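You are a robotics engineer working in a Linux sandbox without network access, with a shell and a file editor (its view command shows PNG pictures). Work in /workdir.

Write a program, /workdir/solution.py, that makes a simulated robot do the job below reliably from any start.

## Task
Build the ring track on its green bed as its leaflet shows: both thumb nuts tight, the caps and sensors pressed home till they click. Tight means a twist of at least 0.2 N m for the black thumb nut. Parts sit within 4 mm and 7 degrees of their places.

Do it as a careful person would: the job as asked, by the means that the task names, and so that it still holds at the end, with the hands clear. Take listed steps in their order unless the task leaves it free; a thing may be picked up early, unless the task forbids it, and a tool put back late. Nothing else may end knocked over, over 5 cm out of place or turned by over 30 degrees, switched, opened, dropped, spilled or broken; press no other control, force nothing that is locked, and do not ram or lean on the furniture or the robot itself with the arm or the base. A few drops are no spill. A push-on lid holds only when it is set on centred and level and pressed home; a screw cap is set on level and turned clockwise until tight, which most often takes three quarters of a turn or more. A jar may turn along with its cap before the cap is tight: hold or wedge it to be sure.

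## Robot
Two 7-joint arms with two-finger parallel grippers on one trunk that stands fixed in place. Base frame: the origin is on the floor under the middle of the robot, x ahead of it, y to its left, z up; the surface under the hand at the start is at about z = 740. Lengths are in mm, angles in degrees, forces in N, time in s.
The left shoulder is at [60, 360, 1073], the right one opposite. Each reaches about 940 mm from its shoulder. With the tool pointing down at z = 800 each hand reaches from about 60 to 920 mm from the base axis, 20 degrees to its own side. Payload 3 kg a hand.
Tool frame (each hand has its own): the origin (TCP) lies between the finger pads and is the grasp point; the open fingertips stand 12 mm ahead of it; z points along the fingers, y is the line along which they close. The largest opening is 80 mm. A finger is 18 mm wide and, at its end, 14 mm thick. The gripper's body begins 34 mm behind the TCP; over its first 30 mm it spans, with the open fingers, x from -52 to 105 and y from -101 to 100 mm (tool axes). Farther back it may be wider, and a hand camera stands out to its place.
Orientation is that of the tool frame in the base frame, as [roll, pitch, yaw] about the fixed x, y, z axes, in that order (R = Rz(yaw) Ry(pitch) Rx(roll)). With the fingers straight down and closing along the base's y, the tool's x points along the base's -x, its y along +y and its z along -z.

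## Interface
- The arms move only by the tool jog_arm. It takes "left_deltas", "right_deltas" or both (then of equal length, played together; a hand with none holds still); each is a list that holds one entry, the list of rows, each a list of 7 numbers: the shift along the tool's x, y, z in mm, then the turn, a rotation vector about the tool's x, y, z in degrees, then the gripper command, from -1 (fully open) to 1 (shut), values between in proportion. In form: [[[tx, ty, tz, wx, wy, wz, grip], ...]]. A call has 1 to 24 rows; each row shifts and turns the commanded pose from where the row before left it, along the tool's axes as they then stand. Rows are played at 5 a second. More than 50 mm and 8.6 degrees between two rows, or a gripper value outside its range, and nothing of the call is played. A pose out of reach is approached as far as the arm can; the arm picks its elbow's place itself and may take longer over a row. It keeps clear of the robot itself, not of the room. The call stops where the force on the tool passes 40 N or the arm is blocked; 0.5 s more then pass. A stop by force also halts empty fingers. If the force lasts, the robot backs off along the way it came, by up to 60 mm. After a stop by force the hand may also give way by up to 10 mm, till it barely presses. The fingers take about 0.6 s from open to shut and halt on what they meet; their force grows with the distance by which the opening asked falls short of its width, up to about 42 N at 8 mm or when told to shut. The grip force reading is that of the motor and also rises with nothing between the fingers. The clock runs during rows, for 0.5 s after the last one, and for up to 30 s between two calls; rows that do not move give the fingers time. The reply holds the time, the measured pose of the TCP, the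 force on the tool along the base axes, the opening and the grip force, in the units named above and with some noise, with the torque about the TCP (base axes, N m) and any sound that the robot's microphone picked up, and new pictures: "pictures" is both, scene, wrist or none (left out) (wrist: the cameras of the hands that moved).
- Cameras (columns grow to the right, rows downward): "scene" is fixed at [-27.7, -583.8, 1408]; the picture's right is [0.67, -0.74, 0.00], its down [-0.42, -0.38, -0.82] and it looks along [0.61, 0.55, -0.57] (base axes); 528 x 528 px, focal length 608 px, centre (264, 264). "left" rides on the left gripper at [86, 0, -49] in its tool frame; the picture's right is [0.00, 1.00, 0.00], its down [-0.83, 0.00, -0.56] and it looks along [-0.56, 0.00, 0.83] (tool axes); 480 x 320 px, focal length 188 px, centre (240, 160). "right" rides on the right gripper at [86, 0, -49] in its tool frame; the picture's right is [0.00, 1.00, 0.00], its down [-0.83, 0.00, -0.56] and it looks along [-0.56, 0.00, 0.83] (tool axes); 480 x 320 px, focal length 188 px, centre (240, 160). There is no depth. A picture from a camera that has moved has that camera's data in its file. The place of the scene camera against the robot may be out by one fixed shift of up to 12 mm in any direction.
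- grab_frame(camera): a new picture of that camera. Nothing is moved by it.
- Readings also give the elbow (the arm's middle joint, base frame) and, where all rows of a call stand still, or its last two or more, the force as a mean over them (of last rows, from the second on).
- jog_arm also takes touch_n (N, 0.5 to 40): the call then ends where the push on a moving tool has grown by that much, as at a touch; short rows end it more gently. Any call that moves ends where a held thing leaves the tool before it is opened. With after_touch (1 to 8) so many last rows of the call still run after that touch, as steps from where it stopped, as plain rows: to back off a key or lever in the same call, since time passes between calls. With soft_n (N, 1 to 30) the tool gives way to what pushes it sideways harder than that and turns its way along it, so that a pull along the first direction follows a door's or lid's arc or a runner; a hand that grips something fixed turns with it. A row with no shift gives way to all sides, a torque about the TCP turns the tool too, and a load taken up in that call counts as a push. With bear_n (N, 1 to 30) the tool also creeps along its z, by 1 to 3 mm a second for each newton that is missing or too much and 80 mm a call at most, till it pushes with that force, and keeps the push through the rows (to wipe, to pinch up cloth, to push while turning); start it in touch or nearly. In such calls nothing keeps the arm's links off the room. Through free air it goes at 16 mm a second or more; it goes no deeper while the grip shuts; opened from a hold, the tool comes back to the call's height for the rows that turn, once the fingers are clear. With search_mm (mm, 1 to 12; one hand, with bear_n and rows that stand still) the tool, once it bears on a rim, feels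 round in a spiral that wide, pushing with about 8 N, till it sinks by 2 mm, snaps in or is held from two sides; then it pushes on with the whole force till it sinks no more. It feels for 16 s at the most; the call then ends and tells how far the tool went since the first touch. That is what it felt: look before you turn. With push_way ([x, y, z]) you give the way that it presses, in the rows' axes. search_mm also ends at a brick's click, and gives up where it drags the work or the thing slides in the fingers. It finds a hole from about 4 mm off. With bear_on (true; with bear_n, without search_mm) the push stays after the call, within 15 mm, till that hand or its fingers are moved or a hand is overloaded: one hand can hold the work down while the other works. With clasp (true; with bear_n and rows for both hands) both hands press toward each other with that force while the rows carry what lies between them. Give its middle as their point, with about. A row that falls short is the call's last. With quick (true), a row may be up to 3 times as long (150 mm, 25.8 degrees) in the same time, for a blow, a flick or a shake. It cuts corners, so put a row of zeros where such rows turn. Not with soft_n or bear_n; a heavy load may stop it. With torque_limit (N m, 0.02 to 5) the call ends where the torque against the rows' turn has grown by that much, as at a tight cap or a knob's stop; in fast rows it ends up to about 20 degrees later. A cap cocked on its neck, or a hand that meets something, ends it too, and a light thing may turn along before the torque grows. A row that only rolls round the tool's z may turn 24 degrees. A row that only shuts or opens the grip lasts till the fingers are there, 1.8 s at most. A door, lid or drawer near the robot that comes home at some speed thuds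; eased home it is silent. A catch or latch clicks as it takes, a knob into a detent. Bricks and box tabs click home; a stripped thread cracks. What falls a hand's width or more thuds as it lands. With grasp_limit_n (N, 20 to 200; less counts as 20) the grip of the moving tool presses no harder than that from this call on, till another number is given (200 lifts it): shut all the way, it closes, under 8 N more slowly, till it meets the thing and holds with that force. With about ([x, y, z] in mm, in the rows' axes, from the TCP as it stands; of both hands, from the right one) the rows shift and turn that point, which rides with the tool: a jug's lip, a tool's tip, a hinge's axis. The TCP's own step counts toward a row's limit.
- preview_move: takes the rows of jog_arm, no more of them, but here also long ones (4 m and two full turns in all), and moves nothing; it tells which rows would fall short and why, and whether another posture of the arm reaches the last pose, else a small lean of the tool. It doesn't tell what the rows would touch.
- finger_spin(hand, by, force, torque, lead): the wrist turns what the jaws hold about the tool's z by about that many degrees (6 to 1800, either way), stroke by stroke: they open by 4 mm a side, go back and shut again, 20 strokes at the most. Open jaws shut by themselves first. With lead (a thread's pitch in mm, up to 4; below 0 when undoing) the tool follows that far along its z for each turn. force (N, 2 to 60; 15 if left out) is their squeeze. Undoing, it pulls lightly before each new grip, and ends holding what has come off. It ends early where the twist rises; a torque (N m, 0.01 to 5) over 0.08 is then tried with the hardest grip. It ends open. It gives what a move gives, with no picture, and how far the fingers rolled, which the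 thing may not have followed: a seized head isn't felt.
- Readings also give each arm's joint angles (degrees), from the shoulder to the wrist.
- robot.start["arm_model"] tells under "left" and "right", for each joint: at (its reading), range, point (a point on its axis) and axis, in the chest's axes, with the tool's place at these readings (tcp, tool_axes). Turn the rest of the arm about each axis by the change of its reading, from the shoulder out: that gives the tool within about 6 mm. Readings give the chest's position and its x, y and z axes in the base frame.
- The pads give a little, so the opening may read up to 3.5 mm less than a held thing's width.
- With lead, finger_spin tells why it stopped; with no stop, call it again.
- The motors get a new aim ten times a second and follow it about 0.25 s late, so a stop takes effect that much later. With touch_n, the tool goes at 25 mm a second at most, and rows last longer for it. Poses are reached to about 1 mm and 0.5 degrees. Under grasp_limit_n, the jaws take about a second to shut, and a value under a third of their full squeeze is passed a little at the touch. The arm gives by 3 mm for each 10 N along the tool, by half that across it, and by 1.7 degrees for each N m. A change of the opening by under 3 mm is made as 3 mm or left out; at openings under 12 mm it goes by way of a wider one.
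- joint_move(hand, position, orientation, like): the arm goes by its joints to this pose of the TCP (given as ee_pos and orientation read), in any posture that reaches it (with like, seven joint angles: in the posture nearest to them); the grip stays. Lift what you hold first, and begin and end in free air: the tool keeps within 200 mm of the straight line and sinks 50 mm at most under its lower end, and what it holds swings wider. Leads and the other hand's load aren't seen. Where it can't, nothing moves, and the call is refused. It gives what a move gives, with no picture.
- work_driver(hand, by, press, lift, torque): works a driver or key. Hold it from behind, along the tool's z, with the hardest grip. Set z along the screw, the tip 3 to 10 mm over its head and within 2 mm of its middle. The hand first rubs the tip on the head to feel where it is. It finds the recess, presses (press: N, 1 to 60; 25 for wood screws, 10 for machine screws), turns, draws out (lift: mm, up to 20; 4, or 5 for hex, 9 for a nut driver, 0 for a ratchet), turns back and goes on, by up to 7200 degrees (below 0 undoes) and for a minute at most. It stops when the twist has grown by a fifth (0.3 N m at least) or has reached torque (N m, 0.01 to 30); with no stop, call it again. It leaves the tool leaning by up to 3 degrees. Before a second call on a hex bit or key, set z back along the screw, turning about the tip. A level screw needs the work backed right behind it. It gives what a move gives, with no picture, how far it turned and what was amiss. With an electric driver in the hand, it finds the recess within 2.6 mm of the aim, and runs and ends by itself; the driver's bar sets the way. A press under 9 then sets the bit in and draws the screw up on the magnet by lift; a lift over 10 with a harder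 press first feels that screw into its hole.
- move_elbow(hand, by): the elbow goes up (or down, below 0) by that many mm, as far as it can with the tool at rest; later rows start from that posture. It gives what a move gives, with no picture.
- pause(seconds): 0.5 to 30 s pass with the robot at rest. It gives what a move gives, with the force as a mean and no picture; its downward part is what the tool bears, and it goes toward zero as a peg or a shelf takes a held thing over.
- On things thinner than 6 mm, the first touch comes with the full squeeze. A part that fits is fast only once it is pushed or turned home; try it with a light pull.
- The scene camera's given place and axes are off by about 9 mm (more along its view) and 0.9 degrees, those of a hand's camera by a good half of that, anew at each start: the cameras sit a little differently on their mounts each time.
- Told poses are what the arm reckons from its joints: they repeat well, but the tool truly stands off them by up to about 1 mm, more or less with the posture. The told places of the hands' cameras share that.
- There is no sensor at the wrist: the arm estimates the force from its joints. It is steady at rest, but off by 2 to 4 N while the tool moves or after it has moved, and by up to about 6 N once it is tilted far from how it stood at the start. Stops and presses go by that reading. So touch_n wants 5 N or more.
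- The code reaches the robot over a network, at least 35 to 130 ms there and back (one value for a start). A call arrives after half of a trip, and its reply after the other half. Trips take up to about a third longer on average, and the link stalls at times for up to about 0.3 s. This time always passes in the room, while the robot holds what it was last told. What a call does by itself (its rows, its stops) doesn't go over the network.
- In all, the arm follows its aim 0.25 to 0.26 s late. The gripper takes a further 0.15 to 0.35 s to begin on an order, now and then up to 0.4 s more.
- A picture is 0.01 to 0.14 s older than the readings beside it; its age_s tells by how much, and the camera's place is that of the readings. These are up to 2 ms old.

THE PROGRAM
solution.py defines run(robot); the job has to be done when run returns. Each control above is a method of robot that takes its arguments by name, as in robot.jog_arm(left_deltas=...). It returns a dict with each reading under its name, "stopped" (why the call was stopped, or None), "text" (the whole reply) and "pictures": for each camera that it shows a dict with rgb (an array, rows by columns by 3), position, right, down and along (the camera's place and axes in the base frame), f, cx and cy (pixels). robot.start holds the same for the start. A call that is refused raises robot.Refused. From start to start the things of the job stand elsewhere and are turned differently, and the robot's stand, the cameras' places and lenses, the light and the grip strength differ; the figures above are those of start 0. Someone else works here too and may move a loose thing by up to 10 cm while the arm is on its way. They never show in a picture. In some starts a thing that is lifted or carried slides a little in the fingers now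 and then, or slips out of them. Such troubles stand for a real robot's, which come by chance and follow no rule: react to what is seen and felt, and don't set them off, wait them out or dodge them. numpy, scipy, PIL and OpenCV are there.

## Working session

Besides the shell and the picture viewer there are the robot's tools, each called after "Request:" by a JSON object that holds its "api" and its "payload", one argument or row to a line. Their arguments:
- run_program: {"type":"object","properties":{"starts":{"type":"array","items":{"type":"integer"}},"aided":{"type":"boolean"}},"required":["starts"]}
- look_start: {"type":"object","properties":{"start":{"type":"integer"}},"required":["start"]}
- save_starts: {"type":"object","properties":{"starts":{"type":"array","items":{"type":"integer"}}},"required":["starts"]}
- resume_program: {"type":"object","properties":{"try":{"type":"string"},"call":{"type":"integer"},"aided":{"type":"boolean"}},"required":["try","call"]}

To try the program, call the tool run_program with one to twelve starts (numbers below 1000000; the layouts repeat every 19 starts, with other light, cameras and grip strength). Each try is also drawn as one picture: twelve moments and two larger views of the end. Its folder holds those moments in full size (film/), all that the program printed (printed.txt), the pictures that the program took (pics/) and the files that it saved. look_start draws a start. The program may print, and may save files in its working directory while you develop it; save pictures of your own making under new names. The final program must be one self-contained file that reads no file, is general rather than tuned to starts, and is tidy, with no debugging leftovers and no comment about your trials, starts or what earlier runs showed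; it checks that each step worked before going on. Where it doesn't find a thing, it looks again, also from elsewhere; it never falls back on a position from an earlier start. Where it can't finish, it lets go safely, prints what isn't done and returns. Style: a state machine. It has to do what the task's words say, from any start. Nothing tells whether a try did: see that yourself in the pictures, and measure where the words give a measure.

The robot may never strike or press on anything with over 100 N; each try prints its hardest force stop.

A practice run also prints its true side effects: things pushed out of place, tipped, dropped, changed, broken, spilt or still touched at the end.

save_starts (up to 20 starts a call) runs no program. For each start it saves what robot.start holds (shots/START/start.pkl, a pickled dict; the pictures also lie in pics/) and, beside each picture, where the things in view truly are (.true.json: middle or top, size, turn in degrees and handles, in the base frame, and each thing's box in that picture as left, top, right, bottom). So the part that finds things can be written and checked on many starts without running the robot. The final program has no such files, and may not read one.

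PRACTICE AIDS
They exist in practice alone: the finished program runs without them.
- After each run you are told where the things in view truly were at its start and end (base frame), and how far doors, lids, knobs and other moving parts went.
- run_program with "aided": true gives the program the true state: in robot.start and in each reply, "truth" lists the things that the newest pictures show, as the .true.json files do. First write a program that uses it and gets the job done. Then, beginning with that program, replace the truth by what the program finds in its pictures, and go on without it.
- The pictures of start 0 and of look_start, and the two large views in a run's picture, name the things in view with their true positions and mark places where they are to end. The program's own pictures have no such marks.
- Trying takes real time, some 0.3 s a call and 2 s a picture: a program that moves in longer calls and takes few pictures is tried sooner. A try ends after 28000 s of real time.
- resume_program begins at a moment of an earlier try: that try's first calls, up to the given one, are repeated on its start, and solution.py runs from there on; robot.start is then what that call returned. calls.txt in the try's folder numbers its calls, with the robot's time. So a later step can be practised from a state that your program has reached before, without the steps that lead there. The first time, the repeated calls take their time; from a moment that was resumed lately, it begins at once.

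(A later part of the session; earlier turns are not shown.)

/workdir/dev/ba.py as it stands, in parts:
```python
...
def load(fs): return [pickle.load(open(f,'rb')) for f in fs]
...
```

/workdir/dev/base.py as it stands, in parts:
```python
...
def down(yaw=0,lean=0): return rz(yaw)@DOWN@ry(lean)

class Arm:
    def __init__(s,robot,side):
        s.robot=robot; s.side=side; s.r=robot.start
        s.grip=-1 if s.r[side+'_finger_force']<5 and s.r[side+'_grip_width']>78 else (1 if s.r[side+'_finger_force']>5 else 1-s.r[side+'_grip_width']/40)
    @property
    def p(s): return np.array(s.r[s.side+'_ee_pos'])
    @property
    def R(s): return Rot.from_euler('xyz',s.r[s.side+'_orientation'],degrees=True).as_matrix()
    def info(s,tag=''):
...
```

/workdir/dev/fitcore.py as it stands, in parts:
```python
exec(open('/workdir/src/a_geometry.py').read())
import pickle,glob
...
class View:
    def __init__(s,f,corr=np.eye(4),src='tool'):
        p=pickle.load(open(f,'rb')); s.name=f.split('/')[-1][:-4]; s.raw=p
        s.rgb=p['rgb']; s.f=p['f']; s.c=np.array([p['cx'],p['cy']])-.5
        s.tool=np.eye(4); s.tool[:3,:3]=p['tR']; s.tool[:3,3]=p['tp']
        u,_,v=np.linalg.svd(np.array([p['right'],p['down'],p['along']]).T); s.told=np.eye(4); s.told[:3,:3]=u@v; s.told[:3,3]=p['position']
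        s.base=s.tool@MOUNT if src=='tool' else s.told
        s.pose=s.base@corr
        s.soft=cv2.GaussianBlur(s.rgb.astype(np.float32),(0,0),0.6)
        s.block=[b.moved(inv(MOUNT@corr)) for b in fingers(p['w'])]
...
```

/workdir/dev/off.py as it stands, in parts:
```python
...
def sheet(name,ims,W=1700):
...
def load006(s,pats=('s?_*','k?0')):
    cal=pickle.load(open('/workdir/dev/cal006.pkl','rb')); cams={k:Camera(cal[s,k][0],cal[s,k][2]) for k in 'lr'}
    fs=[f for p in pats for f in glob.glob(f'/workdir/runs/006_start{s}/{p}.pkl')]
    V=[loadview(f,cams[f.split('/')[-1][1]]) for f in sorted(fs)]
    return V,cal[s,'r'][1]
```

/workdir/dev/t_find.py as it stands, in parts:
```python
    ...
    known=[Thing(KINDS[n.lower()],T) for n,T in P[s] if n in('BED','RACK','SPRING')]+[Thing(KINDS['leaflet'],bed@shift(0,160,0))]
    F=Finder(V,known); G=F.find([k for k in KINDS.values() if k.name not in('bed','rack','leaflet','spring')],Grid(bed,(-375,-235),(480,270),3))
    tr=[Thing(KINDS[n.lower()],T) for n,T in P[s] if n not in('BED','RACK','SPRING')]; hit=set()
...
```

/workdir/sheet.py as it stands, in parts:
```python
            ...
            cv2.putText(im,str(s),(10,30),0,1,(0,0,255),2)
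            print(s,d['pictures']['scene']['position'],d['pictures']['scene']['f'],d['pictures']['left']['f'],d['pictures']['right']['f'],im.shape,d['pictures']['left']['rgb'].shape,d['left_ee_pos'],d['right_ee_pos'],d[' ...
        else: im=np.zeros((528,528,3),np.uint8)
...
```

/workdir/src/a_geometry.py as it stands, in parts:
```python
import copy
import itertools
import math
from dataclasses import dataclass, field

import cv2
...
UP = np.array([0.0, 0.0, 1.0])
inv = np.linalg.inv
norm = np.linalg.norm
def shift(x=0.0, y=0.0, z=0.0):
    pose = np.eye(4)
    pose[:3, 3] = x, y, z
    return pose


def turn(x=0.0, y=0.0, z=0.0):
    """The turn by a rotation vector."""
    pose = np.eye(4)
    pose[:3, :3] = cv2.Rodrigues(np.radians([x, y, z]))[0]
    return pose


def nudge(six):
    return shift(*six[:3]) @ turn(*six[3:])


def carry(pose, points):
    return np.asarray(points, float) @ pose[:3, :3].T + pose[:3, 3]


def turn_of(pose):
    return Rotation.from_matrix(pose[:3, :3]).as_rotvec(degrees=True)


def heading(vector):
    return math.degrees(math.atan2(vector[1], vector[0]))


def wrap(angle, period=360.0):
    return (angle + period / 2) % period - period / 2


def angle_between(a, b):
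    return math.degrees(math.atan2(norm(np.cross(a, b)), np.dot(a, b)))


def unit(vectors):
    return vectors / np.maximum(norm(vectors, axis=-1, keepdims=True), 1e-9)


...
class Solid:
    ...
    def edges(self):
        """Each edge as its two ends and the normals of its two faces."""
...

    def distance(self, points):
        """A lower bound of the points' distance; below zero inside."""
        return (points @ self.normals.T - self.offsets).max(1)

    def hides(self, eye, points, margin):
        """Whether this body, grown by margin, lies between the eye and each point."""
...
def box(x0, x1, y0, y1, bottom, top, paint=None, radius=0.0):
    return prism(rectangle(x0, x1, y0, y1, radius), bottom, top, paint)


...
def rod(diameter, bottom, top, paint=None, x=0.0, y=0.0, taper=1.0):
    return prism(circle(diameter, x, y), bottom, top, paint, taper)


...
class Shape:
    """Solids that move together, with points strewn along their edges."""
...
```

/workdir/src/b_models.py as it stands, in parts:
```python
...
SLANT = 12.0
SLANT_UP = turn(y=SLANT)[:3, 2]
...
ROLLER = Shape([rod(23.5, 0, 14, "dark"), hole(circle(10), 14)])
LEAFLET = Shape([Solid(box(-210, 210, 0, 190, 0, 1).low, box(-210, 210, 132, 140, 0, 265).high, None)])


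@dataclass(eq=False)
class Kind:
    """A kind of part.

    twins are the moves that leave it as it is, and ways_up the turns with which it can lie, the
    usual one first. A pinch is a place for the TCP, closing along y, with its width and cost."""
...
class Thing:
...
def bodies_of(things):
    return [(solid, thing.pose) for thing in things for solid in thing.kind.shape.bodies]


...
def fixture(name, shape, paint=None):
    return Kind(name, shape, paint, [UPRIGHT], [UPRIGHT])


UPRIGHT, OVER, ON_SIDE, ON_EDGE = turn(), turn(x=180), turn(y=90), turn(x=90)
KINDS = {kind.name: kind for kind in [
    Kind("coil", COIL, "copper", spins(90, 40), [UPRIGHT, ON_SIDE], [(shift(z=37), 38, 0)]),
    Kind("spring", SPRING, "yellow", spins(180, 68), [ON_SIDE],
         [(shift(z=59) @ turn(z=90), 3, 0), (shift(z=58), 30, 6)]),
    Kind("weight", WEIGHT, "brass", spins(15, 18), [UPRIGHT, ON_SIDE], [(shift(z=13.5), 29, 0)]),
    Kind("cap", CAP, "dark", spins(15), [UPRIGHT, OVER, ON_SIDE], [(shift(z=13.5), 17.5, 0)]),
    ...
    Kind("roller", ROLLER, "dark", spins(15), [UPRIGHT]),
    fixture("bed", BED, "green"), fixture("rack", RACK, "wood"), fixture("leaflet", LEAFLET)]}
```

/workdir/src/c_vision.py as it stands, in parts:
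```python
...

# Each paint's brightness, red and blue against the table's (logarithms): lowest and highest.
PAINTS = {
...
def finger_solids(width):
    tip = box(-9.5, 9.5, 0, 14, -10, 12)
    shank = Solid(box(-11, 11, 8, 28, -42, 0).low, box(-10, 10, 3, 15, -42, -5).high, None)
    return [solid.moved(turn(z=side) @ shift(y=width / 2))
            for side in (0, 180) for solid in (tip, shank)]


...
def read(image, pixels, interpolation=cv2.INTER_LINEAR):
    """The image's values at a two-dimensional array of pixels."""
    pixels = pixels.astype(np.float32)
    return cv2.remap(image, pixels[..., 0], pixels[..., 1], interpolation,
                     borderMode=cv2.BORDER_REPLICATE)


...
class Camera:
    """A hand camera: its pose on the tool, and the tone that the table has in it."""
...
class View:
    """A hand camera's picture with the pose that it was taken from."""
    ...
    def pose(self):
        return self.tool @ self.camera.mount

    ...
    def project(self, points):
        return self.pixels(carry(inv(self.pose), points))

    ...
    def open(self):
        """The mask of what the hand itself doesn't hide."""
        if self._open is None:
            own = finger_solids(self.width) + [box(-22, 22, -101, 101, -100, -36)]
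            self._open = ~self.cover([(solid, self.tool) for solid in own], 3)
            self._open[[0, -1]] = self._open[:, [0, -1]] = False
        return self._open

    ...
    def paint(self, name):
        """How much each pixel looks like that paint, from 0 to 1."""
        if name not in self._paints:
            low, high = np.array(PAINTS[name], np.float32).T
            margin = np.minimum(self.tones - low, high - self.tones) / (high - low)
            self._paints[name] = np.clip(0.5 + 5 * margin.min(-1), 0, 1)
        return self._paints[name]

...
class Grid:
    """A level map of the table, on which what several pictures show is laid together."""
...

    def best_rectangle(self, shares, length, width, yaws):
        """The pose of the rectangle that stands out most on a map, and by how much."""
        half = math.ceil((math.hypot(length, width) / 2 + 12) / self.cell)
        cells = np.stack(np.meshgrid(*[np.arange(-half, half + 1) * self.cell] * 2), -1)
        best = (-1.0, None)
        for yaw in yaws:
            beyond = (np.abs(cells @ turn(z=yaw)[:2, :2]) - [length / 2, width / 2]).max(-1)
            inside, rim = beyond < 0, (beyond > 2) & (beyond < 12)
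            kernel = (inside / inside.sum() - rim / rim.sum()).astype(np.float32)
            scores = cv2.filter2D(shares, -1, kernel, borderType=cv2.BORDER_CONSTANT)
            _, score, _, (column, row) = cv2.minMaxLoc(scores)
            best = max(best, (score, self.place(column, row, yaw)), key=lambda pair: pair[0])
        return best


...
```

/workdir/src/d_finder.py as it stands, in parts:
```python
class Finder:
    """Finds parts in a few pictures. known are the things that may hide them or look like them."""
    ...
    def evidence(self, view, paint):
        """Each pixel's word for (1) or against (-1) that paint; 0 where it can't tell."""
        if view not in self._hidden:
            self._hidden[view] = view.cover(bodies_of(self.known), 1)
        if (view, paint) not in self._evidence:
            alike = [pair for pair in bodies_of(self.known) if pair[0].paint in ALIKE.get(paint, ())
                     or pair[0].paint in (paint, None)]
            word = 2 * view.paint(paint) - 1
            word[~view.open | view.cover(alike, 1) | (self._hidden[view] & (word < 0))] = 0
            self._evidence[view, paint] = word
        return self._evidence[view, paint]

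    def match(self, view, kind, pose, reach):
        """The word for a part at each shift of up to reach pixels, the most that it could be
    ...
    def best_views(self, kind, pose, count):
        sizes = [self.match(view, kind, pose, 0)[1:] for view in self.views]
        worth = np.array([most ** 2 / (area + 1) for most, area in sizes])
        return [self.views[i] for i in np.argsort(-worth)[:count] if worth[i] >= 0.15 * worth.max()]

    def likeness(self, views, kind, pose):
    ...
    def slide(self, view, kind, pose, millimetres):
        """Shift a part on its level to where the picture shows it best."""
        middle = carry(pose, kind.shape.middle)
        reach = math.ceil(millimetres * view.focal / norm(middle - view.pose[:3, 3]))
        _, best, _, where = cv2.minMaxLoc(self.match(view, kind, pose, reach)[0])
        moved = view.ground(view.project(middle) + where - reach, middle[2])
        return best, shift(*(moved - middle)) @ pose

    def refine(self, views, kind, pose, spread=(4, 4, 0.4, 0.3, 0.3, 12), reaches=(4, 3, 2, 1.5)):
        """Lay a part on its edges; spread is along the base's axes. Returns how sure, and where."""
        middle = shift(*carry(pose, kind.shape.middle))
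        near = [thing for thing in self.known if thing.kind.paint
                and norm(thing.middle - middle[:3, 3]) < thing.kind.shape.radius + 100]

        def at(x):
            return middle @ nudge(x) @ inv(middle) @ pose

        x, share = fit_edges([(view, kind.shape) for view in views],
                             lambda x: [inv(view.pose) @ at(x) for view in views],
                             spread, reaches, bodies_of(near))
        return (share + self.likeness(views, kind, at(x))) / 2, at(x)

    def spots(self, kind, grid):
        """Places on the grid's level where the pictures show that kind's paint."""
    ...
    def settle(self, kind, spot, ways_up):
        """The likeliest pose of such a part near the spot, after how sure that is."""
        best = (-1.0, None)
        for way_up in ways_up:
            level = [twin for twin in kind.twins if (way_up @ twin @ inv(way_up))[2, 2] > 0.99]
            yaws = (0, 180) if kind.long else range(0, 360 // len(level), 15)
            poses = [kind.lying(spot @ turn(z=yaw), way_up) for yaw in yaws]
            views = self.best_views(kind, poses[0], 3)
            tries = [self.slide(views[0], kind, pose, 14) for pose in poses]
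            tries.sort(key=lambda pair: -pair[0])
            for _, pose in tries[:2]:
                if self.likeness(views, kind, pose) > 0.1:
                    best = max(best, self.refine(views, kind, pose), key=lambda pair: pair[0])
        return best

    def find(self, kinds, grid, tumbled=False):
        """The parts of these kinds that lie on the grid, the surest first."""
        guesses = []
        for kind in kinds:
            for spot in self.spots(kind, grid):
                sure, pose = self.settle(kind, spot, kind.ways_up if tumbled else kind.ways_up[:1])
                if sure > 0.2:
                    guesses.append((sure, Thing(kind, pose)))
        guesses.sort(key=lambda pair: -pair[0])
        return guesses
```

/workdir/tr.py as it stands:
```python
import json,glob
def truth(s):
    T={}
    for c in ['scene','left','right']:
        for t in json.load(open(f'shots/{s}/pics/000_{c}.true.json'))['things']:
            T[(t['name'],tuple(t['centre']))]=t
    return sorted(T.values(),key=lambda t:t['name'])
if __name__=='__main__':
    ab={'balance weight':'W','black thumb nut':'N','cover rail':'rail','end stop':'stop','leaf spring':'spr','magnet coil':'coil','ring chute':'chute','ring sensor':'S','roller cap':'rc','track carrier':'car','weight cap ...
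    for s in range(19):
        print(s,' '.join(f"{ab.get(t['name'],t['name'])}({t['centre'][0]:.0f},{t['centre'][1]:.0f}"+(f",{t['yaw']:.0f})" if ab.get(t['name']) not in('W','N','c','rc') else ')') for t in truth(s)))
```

```bash
cd /workdir
python - <<'EOF'
s=open('/workdir/src/c_vision.py').read()
a=s.index('# Each paint'); b=s.index('ALIKE')
s=s[:a]+'''# Each paint's brightness, red and blue against the table's (logarithms), as one or two ranges.
PAINTS = {
    "blue": [((-1.6, 0.3), (-0.7, -0.1), (0.33, 1.1))],
    "brass": [((-1.4, 0.6), (0.08, 0.36), (-1.7, -0.48))],
    "copper": [((-1.6, -0.3), (0.26, 0.85), (-1.1, -0.15))],
    "dark": [((-3.2, -0.5), (-0.15, 0.1), (0.025, 0.26)), ((-3.4, -1.0), (-0.15, 0.3), (-0.2, 0.26))],
    "green": [((-1.6, 0.0), (-0.9, -0.2), (-0.25, 0.15))],
    "grey": [((-0.6, 0.8), (-0.11, -0.01), (0.052, 0.19))],
    "hole": [((-3.8, -0.6), (-1.5, 2.0), (-2.0, 2.0))],
    "orange": [((-1.2, 0.4), (0.27, 0.8), (-0.95, -0.16))],
    "red": [((-1.6, 0.1), (0.65, 1.8), (-0.38, 0.15))],
    "steel": [((-0.8, 0.8), (-0.12, 0.1), (0.025, 0.19))],
    "table": [((-0.9, 0.35), (-0.035, 0.035), (-0.05, 0.04))],
    "tape": [((-0.5, 0.3), (0.0, 0.16), (-0.75, -0.02))],
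    "white": [((-0.5, 0.8), (-0.08, 0.01), (0.03, 0.14))],
    "wood": [((-1.2, 0.2), (0.08, 0.28), (-0.46, -0.12))],
    "yellow": [((-1.1, 0.5), (0.03, 0.24), (-1.2, -0.38))],
}
'''+s[b:]
s=s.replace('''            low, high = np.array(PAINTS[name], np.float32).T
            margin = np.minimum(self.tones - low, high - self.tones) / (high - low)
            self._paints[name] = np.clip(0.5 + 5 * margin.min(-1), 0, 1)
''','''            margins = [(np.minimum(self.tones - low, high - self.tones) / (high - low)).min(-1)
                       for low, high in np.array(PAINTS[name], np.float32).transpose(0, 2, 1)]
            self._paints[name] = np.clip(0.5 + 5 * np.max(margins, 0), 0, 1)
''')
s=s.replace('''    def best_rectangle(''','''    def bare(self, views, paints=("table",)):
        """The mask of where any of the pictures shows the table itself."""
        points = self.points(0)
        return np.max([read(view.paint(paint) * view.open, view.project(points))
                       for view in views for paint in paints], 0) > 0.6

    def best_rectangle(''')
open('/workdir/src/c_vision.py','w').write(s)

s=open('/workdir/src/d_finder.py').read()
s=s.replace('''        sizes = [self.match(view, kind, pose, 0)[1:] for view in self.views]
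        worth = np.array([most ** 2 / (area + 1) for most, area in sizes])
        return [self.views[i] for i in np.argsort(-worth)[:count] if worth[i] >= 0.15 * worth.max()]
''','''        """The nearest and steepest views of those that show most of a part."""
        worth = []
        for view in self.views:
            _, most, area = self.match(view, kind, pose, 0)
            pixels = view.project(carry(pose, kind.shape.corners))
            framed = ((pixels > 0) & (pixels < view.size)).all(1).mean()
            sight = view.pose[:3, 3] - pose[:3, 3]
            worth.append((framed + 0.1) * (most / (area + 1) * sight[2] / (sight @ sight)) ** 2)
        order = np.argsort(worth)[::-1][:count]
        return [self.views[i] for i in order if worth[i] >= 0.1 * max(worth)]
''')
s=s.replace('''            word = 2 * view.paint(paint) - 1
''','''            word = view.paint(paint) - (1 - view.paint(paint)) * (0.4 + 0.6 * view.paint("table"))
''')
s=s.replace("self.slide(views[0], kind, pose, 14)","self.slide(views[0], kind, pose, min(0.7 * kind.shape.radius, 24))")
open('/workdir/src/d_finder.py','w').write(s)
s=open('/workdir/dev/t_find.py').read()
s=s.replace("(-375,-235),(480,270)","(-355,-212),(480,270)")
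open('/workdir/dev/t_find.py','w').write(s)
EOF
python dev/t_find.py; ls runs/005_start23/*.pkl | xargs -n1 basename | tr '\n' ' '
```

```text
95 5.4 missed []
96 5.3 missed []
97 5.2 missed []
98 5.5 missed []
99 5.2 missed []
100 5.5 missed []
101 4.9 missed []
102 4.8 missed []
103 4.6 missed []
104 5.2 missed []
coil 14 q [0.6  0.72 0.76] d 0.9 ang 1.2
weight 20 q [0.66 0.69 0.76] d 1.4 ang 6.8
cap 20 q [0.57 0.58 0.65] d 2.5 ang 7.3
   bad cap [(0.45, 99, (417, -136)), (0.45, 101, (413, -135)), (0.44, 98, (415, -132)), (0.44, 98, (-73, 38)), (0.44, 98, (68, 38)), (0.44, 100, (-73, 39))]
carrier 10 q [0.74 0.78 0.8 ] d 0.4 ang 0.2
chute 10 q [0.83 0.83 0.88] d 0.8 ang 0.3
rail 10 q [0.9  0.92 0.93] d 0.5 ang 0.4
nut 20 q [0.61 0.65 0.73] d 2.1 ang 6.5
   bad nut [(0.51, 98, (415, -137)), (0.49, 101, (415, -138)), (0.48, 96, (414, -140)), (0.46, 95, (415, -139)), (0.44, 99, (414, -139)), (0.44, 102, (415, -138))]
stop 10 q [0.67 0.67 0.82] d 0.7 ang 2.7
   bad stop [(0.61, 99, (-236, 169)), (0.58, 104, (232, 169)), (0.55, 104, (-169, 45)), (0.51, 96, (-242, 127)), (0.51, 102, (-251, -17)), (0.5, 102, (-250, -17))]
sensor 20 q [0.57 0.6  0.67] d 0.6 ang 9.0
   bad sensor [(0.23, 98, 'coil'), (0.21, 95, 'coil')]
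   bad roller [(0.74, 98, (417, -135)), (0.73, 101, (417, -136)), (0.72, 95, (417, -136)), (0.7, 96, (416, -137)), (0.7, 100, (416, -135)), (0.69, 97, (417, -136))]
car_g0.pkl car_g1.pkl car_g2.pkl car_h0.pkl car_h1.pkl car_h2.pkl car_t0.pkl car_t1.pkl car_t2.pkl car_t3.pkl car_u0.pkl car_u1.pkl car_u2.pkl chute_g0.pkl chute_g1.pkl chute_g2.pkl chute_h0.pkl chute_h1.pkl chute_t0.pkl chute_u0.pkl chute_u1.pkl nut_g0.pkl nut_g1.pkl nut_g2.pkl nut_h0.pkl nut_t0.pkl nut_u0.pkl sen_g0.pkl sen_g1.pkl sen_g2.pkl sen_h0.pkl sen_h1.pkl sen_t0.pkl sen_t1.pkl sen_u0.pkl sen_u1.pkl stop_g0.pkl stop_g1.pkl stop_g2.pkl stop_h0.pkl stop_t0.pkl stop_t1.pkl stop_u0.pkl wt_g0.pkl wt_g1.pkl wt_g2.pkl wt_h0.pkl wt_t0.pkl wt_u0.pkl 
```

```bash
cd /workdir && python - <<'EOF'
exec(open('/workdir/dev/off.py').read())
ims=[]
for n in ('sen_g0','sen_g2','nut_g2','wt_g2','stop_g2','car_g2'):
    im=pickle.load(open(f'runs/005_start23/{n}.pkl','rb'))['rgb'][::-1,::-1,::-1]
    ims.append(cv2.resize(np.ascontiguousarray(im[30:160,170:310]),None,fx=3,fy=3,interpolation=cv2.INTER_CUBIC))
sheet('a',ims,1300)
EOF
```

```text
(no output)
```

View /workdir/v/a.png

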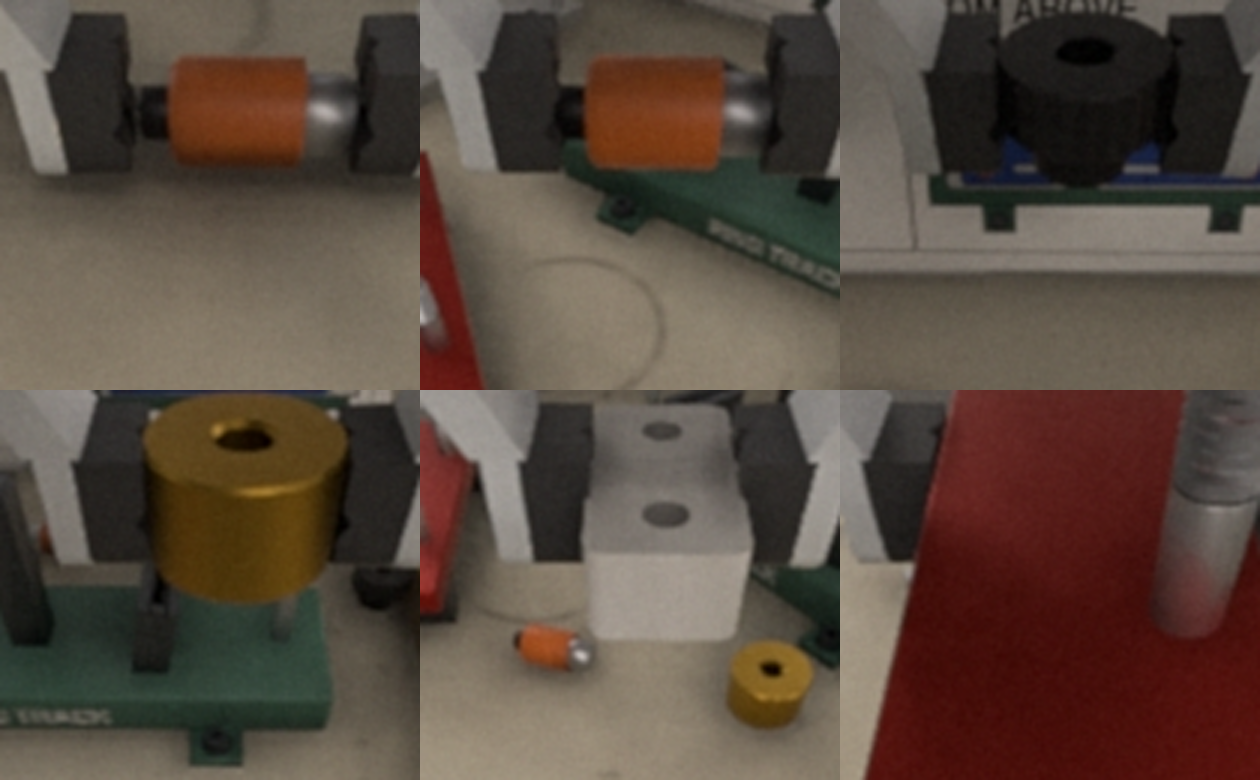

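```bash
cd /workdir && python - <<'EOF'
s=open('src/a_geometry.py').read()
s=s.replace("import copy\nimport itertools\n","import copy\nimport enum\nimport functools\nimport itertools\n")
s=s.replace('''    def distance(self, points):''','''    @functools.cached_property
    def points(self):
        """Points strewn along its edges."""
        return np.vstack([np.linspace(a, b, min(math.ceil(norm(b - a) / 4), 60), endpoint=False)
                          for a, b, _, _ in self.edges()])

    def distance(self, points):''')
open('src/a_geometry.py','w').write(s)

s=open('src/b_models.py').read()
s=s.replace('''265).high, None)])
''','''265).high, None)])

# The bench that the bed is bolted to: its free top, and the pillar, the back board and the
# neighbouring workplace that stand round it.
BENCH_LOW, BENCH_HIGH = (-356, -213), (490, 300)
SURROUNDS = Shape([box(-600, -375, -20, 500, -50, 700), box(-400, 800, 362, 450, 0, 700),
                   box(520, 800, 125, 400, 0, 280), box(570, 800, -225, 125, 0, 70)])
''')
s=s.replace('''fixture("leaflet", LEAFLET)]}''','''fixture("leaflet", LEAFLET),
    fixture("surrounds", SURROUNDS)]}''')
open('src/b_models.py','w').write(s)

s=open('src/d_finder.py').read()
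a=s.index('    def refine('); b=s.index('        near = [')
s=s[:a]+'''    def refine(self, views, kind, pose, spread=ON_LEVEL, reaches=(4, 3, 2, 1.5)):
        """Lay a part on its edges; spread is along the base's axes. Returns how sure, and where."""
        middle = shift(*carry(pose, kind.shape.middle))
'''+s[b:]
s='''ON_LEVEL = (4, 4, 0.3, 0.2, 0.2, 12)
IN_SLOT = (2, 3, 0.4, 4, 1, 2)


'''+s
a=s.index('    def find(')
s=s[:a]+'''    def find(self, kinds, grid, tumbled=False):
        """The parts of these kinds that lie on the grid, the surest first."""
        guesses = [(*self.settle(kind, spot, kind.ways_up if tumbled else kind.ways_up[:1]), kind)
                   for kind in kinds for spot in self.spots(kind, grid)]
        found = []
        for sure, pose, kind in sorted(guesses, key=lambda guess: -guess[0]):
            if sure > 0.45 and not any(overlap(Thing(kind, pose), other) for other in found + self.known):
                found.append(Thing(kind, pose))
        return found


def overlap(a, b):
    """Whether two things can't both be where they are."""
    core = carry(a.pose, 0.7 * a.kind.shape.points[::5] + 0.3 * a.kind.shape.middle)
    core = carry(inv(b.pose), np.vstack([core, a.middle]))
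    return any(solid.distance(core).min() < 0 for solid in b.kind.shape.bodies)


def find_leaflet(views, bed):
    """The leaflet's pose, from the foot of the patch of table that it hides."""
    grid = Grid(bed, (-350, 40), (350, 300), 2)
    hidden = 1.0 - grid.bare(views)
    x, y = np.meshgrid(np.arange(-230, 231, 2.0), np.arange(-60, 61, 2.0))
    best = (0.0, None)
    for yaw in range(-8, 9):
        along, back, _ = carry(turn(z=-yaw), np.stack([x, y, 0 * x], -1)).T
        inside = (np.abs(along) < 210) & (back > 0) & (back < 20)
        rim = (np.abs(along) < 226) & (back > -16) & (back < 20) & ~inside
        kernel = (inside / inside.sum() - rim / rim.sum()).T
        _, score, _, cell = cv2.minMaxLoc(cv2.filter2D(hidden, -1, kernel))
        best = max(best, (score, grid.place(*cell, yaw)), key=lambda pair: pair[0])
    return best[1] if best[0] > 0.3 else None


'''
open('src/d_finder.py','w').write(s)
EOF
cat > src/e_arm.py <<'EOF'
# ----------------------------------------------------------------------------------------------
# The arms
# ----------------------------------------------------------------------------------------------

DOWN = turn(y=180)
OPEN = 80.0


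class Blocked(Exception):
    """A move through what was thought to be free air was stopped."""


def lean_of(pose):
    """The rotation vector by which a tool leans away from pointing straight down."""
    return unit(np.cross(-UP, pose[:3, 2])) * angle_between(-UP, pose[:3, 2])


class Arm:
    def __init__(self, robot, side):
        self.robot, self.side, self.reply = robot, side, robot.start
        model, picture = robot.start["arm_model"][side], robot.start["pictures"][side]
        self.shoulder = np.add(robot.start["chest position"], model["point"][0])
        self.outward = np.sign(self.shoulder[1])
        self.mid_roll = self.outward * np.mean(model["range"][6])
        self.free_roll = np.ptp(model["range"][6]) / 2
        camera = shift(*picture["position"])
        camera[:3, :3] = Rotation.from_matrix(
            np.transpose([picture["right"], picture["down"], picture["along"]])).as_matrix()
        self.camera = Camera(inv(self.pose) @ camera)
        self.aim, self.opening = self.pose, OPEN

    def reading(self, name):
        return self.reply[f"{self.side}_{name}"]

    @property
    def pose(self):
        pose = shift(*self.reading("ee_pos"))
        pose[:3, :3] = Rotation.from_euler("xyz", self.reading("orientation"), True).as_matrix()
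        return pose

    @property
    def width(self):
        return self.reading("grip_width")

    def heard(self, sound):
        return sound in self.reply["text"].lower()

    def wrist(self, pose):
        """Where the wrist is from the shoulder."""
        return carry(pose, (0, 0, -207)) - self.shoulder

    def roll(self, pose):
        """About how far the last joint stands from the middle of its range."""
        yaw = heading(-(turn(*-lean_of(pose)) @ pose)[:3, 0])
        return wrap(yaw - heading(self.wrist(pose)) - self.mid_roll)

    def strain(self, pose):
        """How awkward a pose is for this arm; infinite where it is out of reach."""
        wrist, roll = self.wrist(pose), abs(self.roll(pose))
        along = wrist @ pose[:3, 2]
        stretch = math.hypot(along, norm(wrist - along * pose[:3, 2]) - 88)
        if not 225 < stretch < 700 or roll > self.free_roll - 10:
            return math.inf
        return (roll / 130) ** 4 + (max(stretch - 620, 280 - stretch, 0) / 40) ** 2

    def between(self, a, b, step, step_angle):
        """Poses from a to b that roll the way the last joint allows."""
        start, end = ([*pose[:3, 3], *lean_of(pose),
                       self.roll(pose) + self.mid_roll + heading(self.wrist(pose))]
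                      for pose in (a, b))
        change = np.subtract(end, start)
        count = max(norm(change[:3]) / step, (norm(change[3:6]) + abs(change[6])) / step_angle, 1)
        return [nudge(values[:6]) @ turn(z=values[6]) @ DOWN
                for values in np.linspace(start, end, math.ceil(count) + 1)[1:]]

    def path(self, corners, step=45, step_angle=8.4):
        """Poses through the corners, with a halt at each."""
        return [pose for a, b in zip(corners, corners[1:])
                for pose in self.between(a, b, step, step_angle) + [b]]

    def rows(self, poses):
        steps = [inv(a) @ b for a, b in zip([self.aim] + poses, poses)]
        return [np.round([*step[:3, 3], *turn_of(step), 1 - 2 * self.opening / OPEN], 4).tolist()
                for step in steps]

    def jog(self, poses, pictures="none", **options):
        """Play one row for each pose. Returns why that was stopped, or None."""
        self.reply = self.robot.jog_arm(pictures=pictures, **options,
                                        **{f"{self.side}_deltas": [self.rows(poses)]})
        miss = inv(poses[-1]) @ self.pose
        if self.reply["stopped"] or "bear_n" in options or norm(miss[:3, 3]) > 5:
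            self.aim = self.pose
        else:
            self.aim = poses[-1] @ nudge(0.2 * np.r_[miss[:3, 3], turn_of(miss)])
        return self.reply["stopped"]

    def feel(self, corners, step=45, **options):
        """Go through the corners till something stops the hand, and tell what."""
        poses = self.path([self.aim] + corners, step)
        for first in range(0, len(poses), 24):
            if self.jog(poses[first:first + 24], **options):
                break
        return self.reply["stopped"]

    def move(self, *corners, step=45):
        if self.feel(list(corners), step):
            raise Blocked(f"the {self.side} arm was stopped: {self.reply['stopped']}")

    def reaches(self, corners):
        poses = self.path([self.aim] + corners, 2000, 90)
        rows = [row for row in self.rows(poses) if any(row[:6])]
        text = self.robot.preview_move(**{f"{self.side}_deltas": [rows[:24]]})["text"]
        return "fall short" not in text

    def open(self, width):
        self.opening = min(width, OPEN)
        self.jog([self.aim] * 2)

    def look(self):
        self.jog([self.aim], pictures="wrist")
        return View(self.reply["pictures"][self.side], self.camera, self.pose, self.width)

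    def bear(self, force, way, rows=6, **options):
        """Creep that way (base axes) till the hand pushes with the force."""
        return self.jog([self.aim] * rows, bear_n=force, **options,
                        push_way=(self.aim[:3, :3].T @ way).tolist())


EOF
cat > src/f_plan.py <<'EOF'
# ----------------------------------------------------------------------------------------------
# Grips and ways that keep clear of everything
# ----------------------------------------------------------------------------------------------

HAND_BODY = [box(-24, 24, -103, 103, -70, -35), box(-35, 35, -105, 105, -112, -66),
             box(0, 107, -18, 18, -85, -32), box(-54, 0, -16, 16, -80, -42), rod(100, -300, -100)]
TIP_GAP = 1.5


@functools.lru_cache
def hand_solids(opening):
    return finger_solids(opening) + HAND_BODY


class Obstacles:
    def __init__(self, things, table):
        self.bodies, self.table = bodies_of(things), table
        corners = [carry(pose, solid.corners) for solid, pose in self.bodies]
        self.low = np.array([points.min(0) for points in corners])
        self.high = np.array([points.max(0) for points in corners])

    def clearance(self, solids, pose, enough=10.0):
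        """How far the solids with that pose are from the nearest thing, up to enough."""
        least, back = enough, inv(pose)
        for solid in solids:
            corners = carry(pose, solid.corners)
            if solid in HAND_BODY:
                least = min(least, corners[:, 2].min() - self.table)
            near = (self.low < corners.max(0) + least) & (self.high > corners.min(0) - least)
            for other, place in itertools.compress(self.bodies, near.all(1)):
                between = back @ place
                least = min(least, solid.distance(carry(between, other.points)).min(),
                            other.distance(carry(inv(between), solid.points)).min())
                if least < 0:
                    return least
        return least

    def crowding(self, tool, opening, way=UP):
        """The cost of the hand's nearness to things as it comes down that way to the pose."""
        least = 10.0
        for height in (0, 12, 30, 55, 85):
            least = self.clearance(hand_solids(opening), shift(*height * way) @ tool, least)
            if least < 1:
                return math.inf
        return 12 / least - 1.2

    def route(self, arm, goal, load, bed):
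        """Corners of a low, clear way to the goal for a hand with a load (solids in its frame)."""
        start, solids = arm.aim, hand_solids(round(arm.width)) + load
        enough = min(10, self.clearance(solids, goal) - 1)
        middle = (start[:3, 3] + goal[:3, 3]) / 2
        front = carry(bed, (np.clip(carry(inv(bed), middle)[0], -170, 400), -130, 0))
        best = (-math.inf, None)
        for lift in (0, 15, 30, 50, 75, 100, 140):
            height = max(start[2, 3], goal[2, 3]) + lift
            first, last = (shift(z=height - pose[2, 3]) @ pose for pose in (start, goal))
            wanted = min(enough, max(self.clearance(solids, first) - 1, 3))
            for via in [[]] + [[shift(*(point - pose[:3, 3])[:2]) @ pose]
                               for point in (middle, front) for pose in (first, last)]:
                least = wanted
                for pose in arm.path([first, *via, last], 20, 10):
                    least = self.clearance(solids, pose, least)
                    if least <= max(best[0], 0):
                        break
                best = max(best, (least, [first, *via, last, goal]), key=lambda pair: pair[0])
                if least >= wanted:
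                    return best[1]
        if best[0] <= 0:
            raise Blocked(f"the {arm.side} arm has no clear way")
        return best[1]


@dataclass
class Plan:
    """A way to take a thing and put it somewhere: the tool's poses in the frames of both."""
    cost: float
    arm: Arm
    thing: Thing
    twin: np.ndarray
    grip: np.ndarray
    goal_twin: np.ndarray
    width: float
    opening: float

    @property
    def pick(self):
        return self.thing.pose @ self.twin @ self.grip


def grips_of(thing, floor):
    """The grips on a thing as it lies: cost, width, pose on the thing, and the twins it suits."""
    groups = {}
    own = Obstacles([Thing(thing.kind, UPRIGHT)], -math.inf)
    for twin, (index, (pinch, width, cost)) in itertools.product(thing.kind.twins,
                                                                 enumerate(thing.kind.pinches)):
        frame = thing.pose @ twin @ pinch
        if abs(frame[2, 1]) > (0.14 if len(thing.kind.twins) > 8 else 0.5):
            continue
        upward = round(math.degrees(math.atan2(frame[2, 0], frame[2, 2])) / 5) * 5
        for lean, flip in itertools.product((0, 10, -10, 20, -20, 30, -30, 38, -38, 45, -45), (0, 180)):
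            key = (index, upward % 360, lean, flip)
            if key not in groups:
                tool = frame @ turn(y=upward + lean) @ DOWN @ turn(z=flip)
                tips = min(carry(tool, solid.corners)[:, 2].min() for solid in finger_solids(width))
                grip = inv(thing.pose @ twin) @ shift(z=max(floor + TIP_GAP - tips, 0)) @ tool
                fits = own.clearance(HAND_BODY, grip) > 0
                groups[key] = (cost + abs(lean) / 10 if fits else math.inf, width, grip, [])
            groups[key][3].append(twin)
    return sorted(groups.values(), key=lambda group: group[0])


def cheapest(options, extra, limit):
    """Of (cost, option) pairs, the cheapest once a slow extra cost is added; None over the limit."""
    best = None
    for cost, option in sorted(options, key=lambda pair: pair[0]):
        if cost >= limit:
            break
        cost += extra(option)
        if cost < limit:
            best, limit = (cost, option), cost
    return best


def plans_for(thing, goal, way, arms, here, there, goal_twins=None):
    """Plans to bring a thing to the goal, the best first; here and there hold the obstacles."""
    plans, limit = [], 40.0
    for cost, width, grip, twins in grips_of(thing, thing.corners[:, 2].min()):
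        ends = [(twin, goal @ twin @ grip) for twin in goal_twins or thing.kind.twins]
        ends = [(norm(lean_of(tool)), twin, tool) for twin, tool in ends if tool[2, 2] < -0.45]
        for arm in arms:
            place = cheapest([(cost + arm.strain(tool) + (lean / 28) ** 2 + (tool[0, 0] + 1) / 2,
                               (twin, tool)) for lean, twin, tool in ends],
                             lambda end: there.crowding(end[1], round(width + 8), way), limit)
            pick = place and cheapest(
                [(place[0] + arm.strain(tool) + (tool[0, 0] + 1) / 4 + tight, (twin, tool, width + play))
                 for twin in twins for tool in [thing.pose @ twin @ grip]
                 for play, tight in ((14, 0), (7, 2))],
                lambda start: here.crowding(start[1], round(start[2])), limit)
            if pick:
                plans.append(Plan(pick[0], arm, thing, pick[1][0], grip, place[1][0], width, pick[1][2]))
                limit = min(limit, pick[0] + 2)
    return sorted(plans, key=lambda plan: plan.cost)


EOF
cat > src/g_steps.py <<'EOF'
# ----------------------------------------------------------------------------------------------
# The leaflet's steps
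# ----------------------------------------------------------------------------------------------

@dataclass(eq=False)
class Step:
    """A part's place on the bed, and how far and from which way it goes on."""
    name: str
    kind: Kind
    place: np.ndarray
    travel: float
    way: np.ndarray
    part: Thing = None
    done: bool = False


def leaflet_steps():
    def step(name, place, travel, way=UP):
        return Step(name, KINDS[name.split()[-1]], place, travel, way)

    return [step("coil", shift(0, 0, 18), 57),
            step("left spring", shift(-60, 0, 22) @ turn(y=SLANT), 25, SLANT_UP),
            step("right spring", shift(46, 0, 22) @ turn(y=SLANT), 25, SLANT_UP),
            step("left weight", shift(-94, 0, 18), 28),
            step("right weight", shift(94, 0, 18), 28),
            step("left cap", shift(-94, 0, 36), 10),
            step("right cap", shift(94, 0, 36), 10),
            step("carrier", shift(7.1, 0, 70.3), 17, SLANT_UP),
            step("chute", shift(9.1, 0, 97.6), 27),
            step("rail", shift(-0.4, 0, 107.2), 18),
            step("left nut", shift(-28.9, 10, 116.2), 9),
            step("right nut", shift(43.1, 10, 116.2), 9),
            step("stop", shift(106.6, 0, 107.2), 11),
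            step("left sensor", shift(-78.9, -8, 108.2), 8),
            step("right sensor", shift(78.1, -8, 108.2), 8)]


EOF
cat > dev/t_plan.py <<'EOF'
exec(open('/workdir/dev/off.py').read())
class R: start=pickle.load(open('shots/0/start.pkl','rb'))
arms=[Arm(R,'left'),Arm(R,'right')]; W={}
for s in range(95,105):
    V,bed=load006(s); t0=time.time(); bed=bed@shift(z=740.4-bed[2,3]); g=Grid(bed,BENCH_LOW,BENCH_HIGH,3)
    L=find_leaflet(V,bed); known=[Thing(KINDS['bed'],bed),Thing(KINDS['leaflet'],L),Thing(KINDS['surrounds'],bed)]
    sp=Finder(V,known).spots(KINDS['rack'],g); q,rack=Finder(V,known).settle(KINDS['rack'],sp[0],[UPRIGHT]); known.append(Thing(KINDS['rack'],rack))
    print(s,'leaflet',(inv(bed)@L)[:2,3],turn_of(inv(bed)@L)[2].round(),'rack',round(q,2),(inv(bed)@rack)[:3,3],turn_of(inv(bed)@rack)[2].round(1),end=' ')
    loose=[]; F=Finder(V,known)
    for y in (-70,-22):
        T=rack@shift(0,y,6); k=KINDS['spring']; q,T=F.refine(F.best_views(k,T,4),k,T,IN_SLOT); loose.append(Thing(k,T)); print(round(q,2),(inv(rack)@T)[:3,3],turn_of(inv(rack)@T),end=' ')
    for names in (('carrier','chute','rail','coil'),('weight','cap','nut','stop','sensor','roller')):
        loose+=Finder(V,known+loose).find([KINDS[n] for n in names],g)
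    print(len(loose),round(time.time()-t0,1)); W[s]=(bed,[(t.kind.name,t.pose) for t in known],[(t.kind.name,t.pose) for t in loose])
    out=[]; t0=time.time()
    for st in leaflet_steps():
        best=[]
        for t in [t for t in loose if t.kind is st.kind]:
            O=Obstacles(known+[o for o in loose if o is not t],740.4)
            best+=plans_for(t,bed@st.place,bed[:3,:3]@st.way,arms,O,O)[:1]
        best.sort(key=lambda p:p.cost)
        if best: p=best[0]; t=p.thing; out.append(f'{st.kind.name[:4]}:{p.arm.side[0]}{p.cost:.0f}'+(f'/{norm(lean_of(p.pick)):.0f}' if norm(lean_of(p.pick))>6 else '')+(f'@{p.grip[0,3]:.0f}' if st.kind.long else ''))
        else: out.append(st.kind.name.upper()+str(carry(inv(bed),t.middle)[:2].round()))
        loose.remove(t); known.append(Thing(t.kind,bed@st.place))
    print('   ',*out,round(time.time()-t0,1))
pickle.dump(W,open('dev/worlds006.pkl','wb'))
EOF
python dev/t_plan.py
```

```text
95 leaflet [ -0. 174.] -1.0 rack 0.64 [177.89   0.39  -0.19] -0.5 0.61 [ -2.   -70.52   6.19] [-0.3   1.06 -0.04] 0.72 [  1.42 -22.42   5.66] [ 0.34  0.17 -0.03] 16 5.5
    coil:r1 spri:r0 spri:r0 weig:l10/20 weig:r12/20 cap:r9 cap:r7 CARRIER[-74. 113.] chut:l2@0 rail:l5@0 nut:r3 nut:r3 stop:r3 sens:r14/30 SENSOR[-49.  64.] 7.1
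96 leaflet [  2. 168.] 0.0 rack 0.61 [178.18   0.02  -0.14] -0.3 0.63 [ -1.33 -70.14   5.97] [-0.1  -1.83  0.17] 0.64 [ -0.67 -22.22   6.32] [0.36 1.75 0.29] 16 5.4
    coil:r1 spri:r0 spri:r0 weig:l11/20 weig:r12/20 cap:l7 cap:r9 carr:l5@-58 chut:l3@0 rail:l8@16 nut:l8/10 nut:l12/10 stop:r5 sens:r14/30 SENSOR[-104.  -43.] 10.2
97 leaflet [  2. 170.] 0.0 rack 0.64 [177.48   1.22  -0.21] -0.5 0.71 [ -0.24 -71.16   6.14] [-0.21 -0.13  0.04] 0.7 [ -0.03 -23.89   5.67] [ 0.31  1.4  -0.28] 16 5.4
    coil:l1 spri:l0 spri:l1 weig:l10/20 weig:l12/30 cap:l7 cap:r7 carr:l1@-12 chut:r3@20 rail:l6@-0 nut:r3 nut:r3 stop:l3 sens:l14/30 sens:r17/30 7.2
98 leaflet [  2. 168.] -0.0 rack 0.65 [177.22   1.2   -0.16] -0.4 0.72 [  1.07 -70.71   5.98] [ 0.32 -2.19  0.31] 0.72 [  0.88 -23.48   5.85] [0.42 0.16 0.07] 16 5.2
    coil:r3/10 spri:l0 spri:l0 weig:l10/20 WEIGHT[29. 82.] cap:l7 cap:r7 carr:l1@-0 chut:l2@0 rail:l12/20@-64 nut:l4 nut:r11/10 stop:r4 SENSOR[354.  54.] SENSOR[-61.  98.] 7.2
99 leaflet [-46. 160.] 1.0 rack 0.58 [178.26   0.45   0.04] -0.4 0.55 [ -2.29 -70.45   6.06] [-0.28  1.11  0.32] 0.65 [  2.87 -22.65   6.01] [ 0.13 -1.58  0.72] 16 5.0
    coil:r7/20 spri:l0 spri:r0 weig:l11/20 weig:r12/20 cap:l7 cap:r7 carr:l1@0 chut:l2@0 rail:l9/10@-48 NUT[143.  45.] NUT[54. 75.] stop:l3 sens:r14/30 SENSOR[-2. 79.] 8.4
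100 leaflet [  0. 168.] 0.0 rack 0.64 [176.61   1.15  -0.23] -0.6 0.65 [  2.27 -70.77   5.95] [ 0.09 -2.46  0.3 ] 0.7 [  2.93 -22.64   5.81] [ 0.03 -0.57  0.1 ] 16 5.4
    coil:r5 spri:l0 spri:l0 weig:l10/20 weig:l12/30 cap:l7 cap:r7 carr:r3@46 chut:l3@39 rail:l10@48 nut:r5 nut:l11 stop:r7/10 SENSOR[150. 123.] SENSOR[201. 120.] 8.8
101 leaflet [  0. 154.] 3.0 rack 0.68 [177.73   0.6   -0.09] -0.4 0.71 [  0.05 -70.8    6.04] [-0.31 -1.57 -0.25] 0.71 [  1.65 -22.68   5.77] [ 0.43 -0.19  0.28] 16 4.9
    coil:r1 spri:r0 spri:r0 weig:l10/20 weig:r16/20 cap:l7 cap:r11/20 carr:l1@0 chut:l5@0 rail:l13/10@-80 nut:l3 nut:r6 stop:r7/20 sens:l14/30 SENSOR[-68. -85.] 8.9
102 leaflet [  0. 168.] 0.0 rack 0.64 [177.44   1.08  -0.17] -0.1 0.69 [ -0.31 -70.96   6.06] [-0.16 -1.24 -0.14] 0.7 [  0.08 -23.35   5.9 ] [ 0.29  1.07 -0.2 ] 16 5.0
    coil:l1 spri:r0 spri:r0 WEIGHT[312. -53.] WEIGHT[13. 77.] cap:l7 cap:r7 carr:l2@0 chut:l5@-39 rail:l11@-80 nut:r3 nut:r4 stop:r4 sens:r14/30 sens:r16/30 7.1
103 leaflet [ -0. 168.] 0.0 rack 0.62 [177.88   0.9   -0.14] -0.2 0.67 [ -1.62 -71.46   6.18] [-0.14  0.41  0.56] 0.71 [  2.1  -23.13   5.85] [ 0.09 -0.77  0.05] 16 5.4
    coil:r1 spri:r0 spri:r0 weig:l11/20 weig:r12/20 cap:l7 cap:r7 CARRIER[-24. 100.] chut:l2@-0 rail:l9@-64 nut:r3 nut:r10/10 stop:l3 sens:l14/30 SENSOR[370. 108.] 10.4
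104 leaflet [ 44. 160.] 0.0 rack 0.65 [177.42   0.4   -0.18] -0.5 0.72 [  1.   -70.3    5.93] [ 0.18 -2.05  0.1 ] 0.7 [  1.31 -22.7    5.93] [0.45 0.57 0.13] 16 5.8
    coil:l1 spri:l0 spri:r0 weig:l14/30 WEIGHT[78. 78.] cap:l7 cap:r8 carr:l6/20@-23 chut:l2@0 rail:l11/10@-64 nut:r5 nut:r5 STOP[116. -60.] sens:r15/30 SENSOR[-91. 117.] 7.9
```

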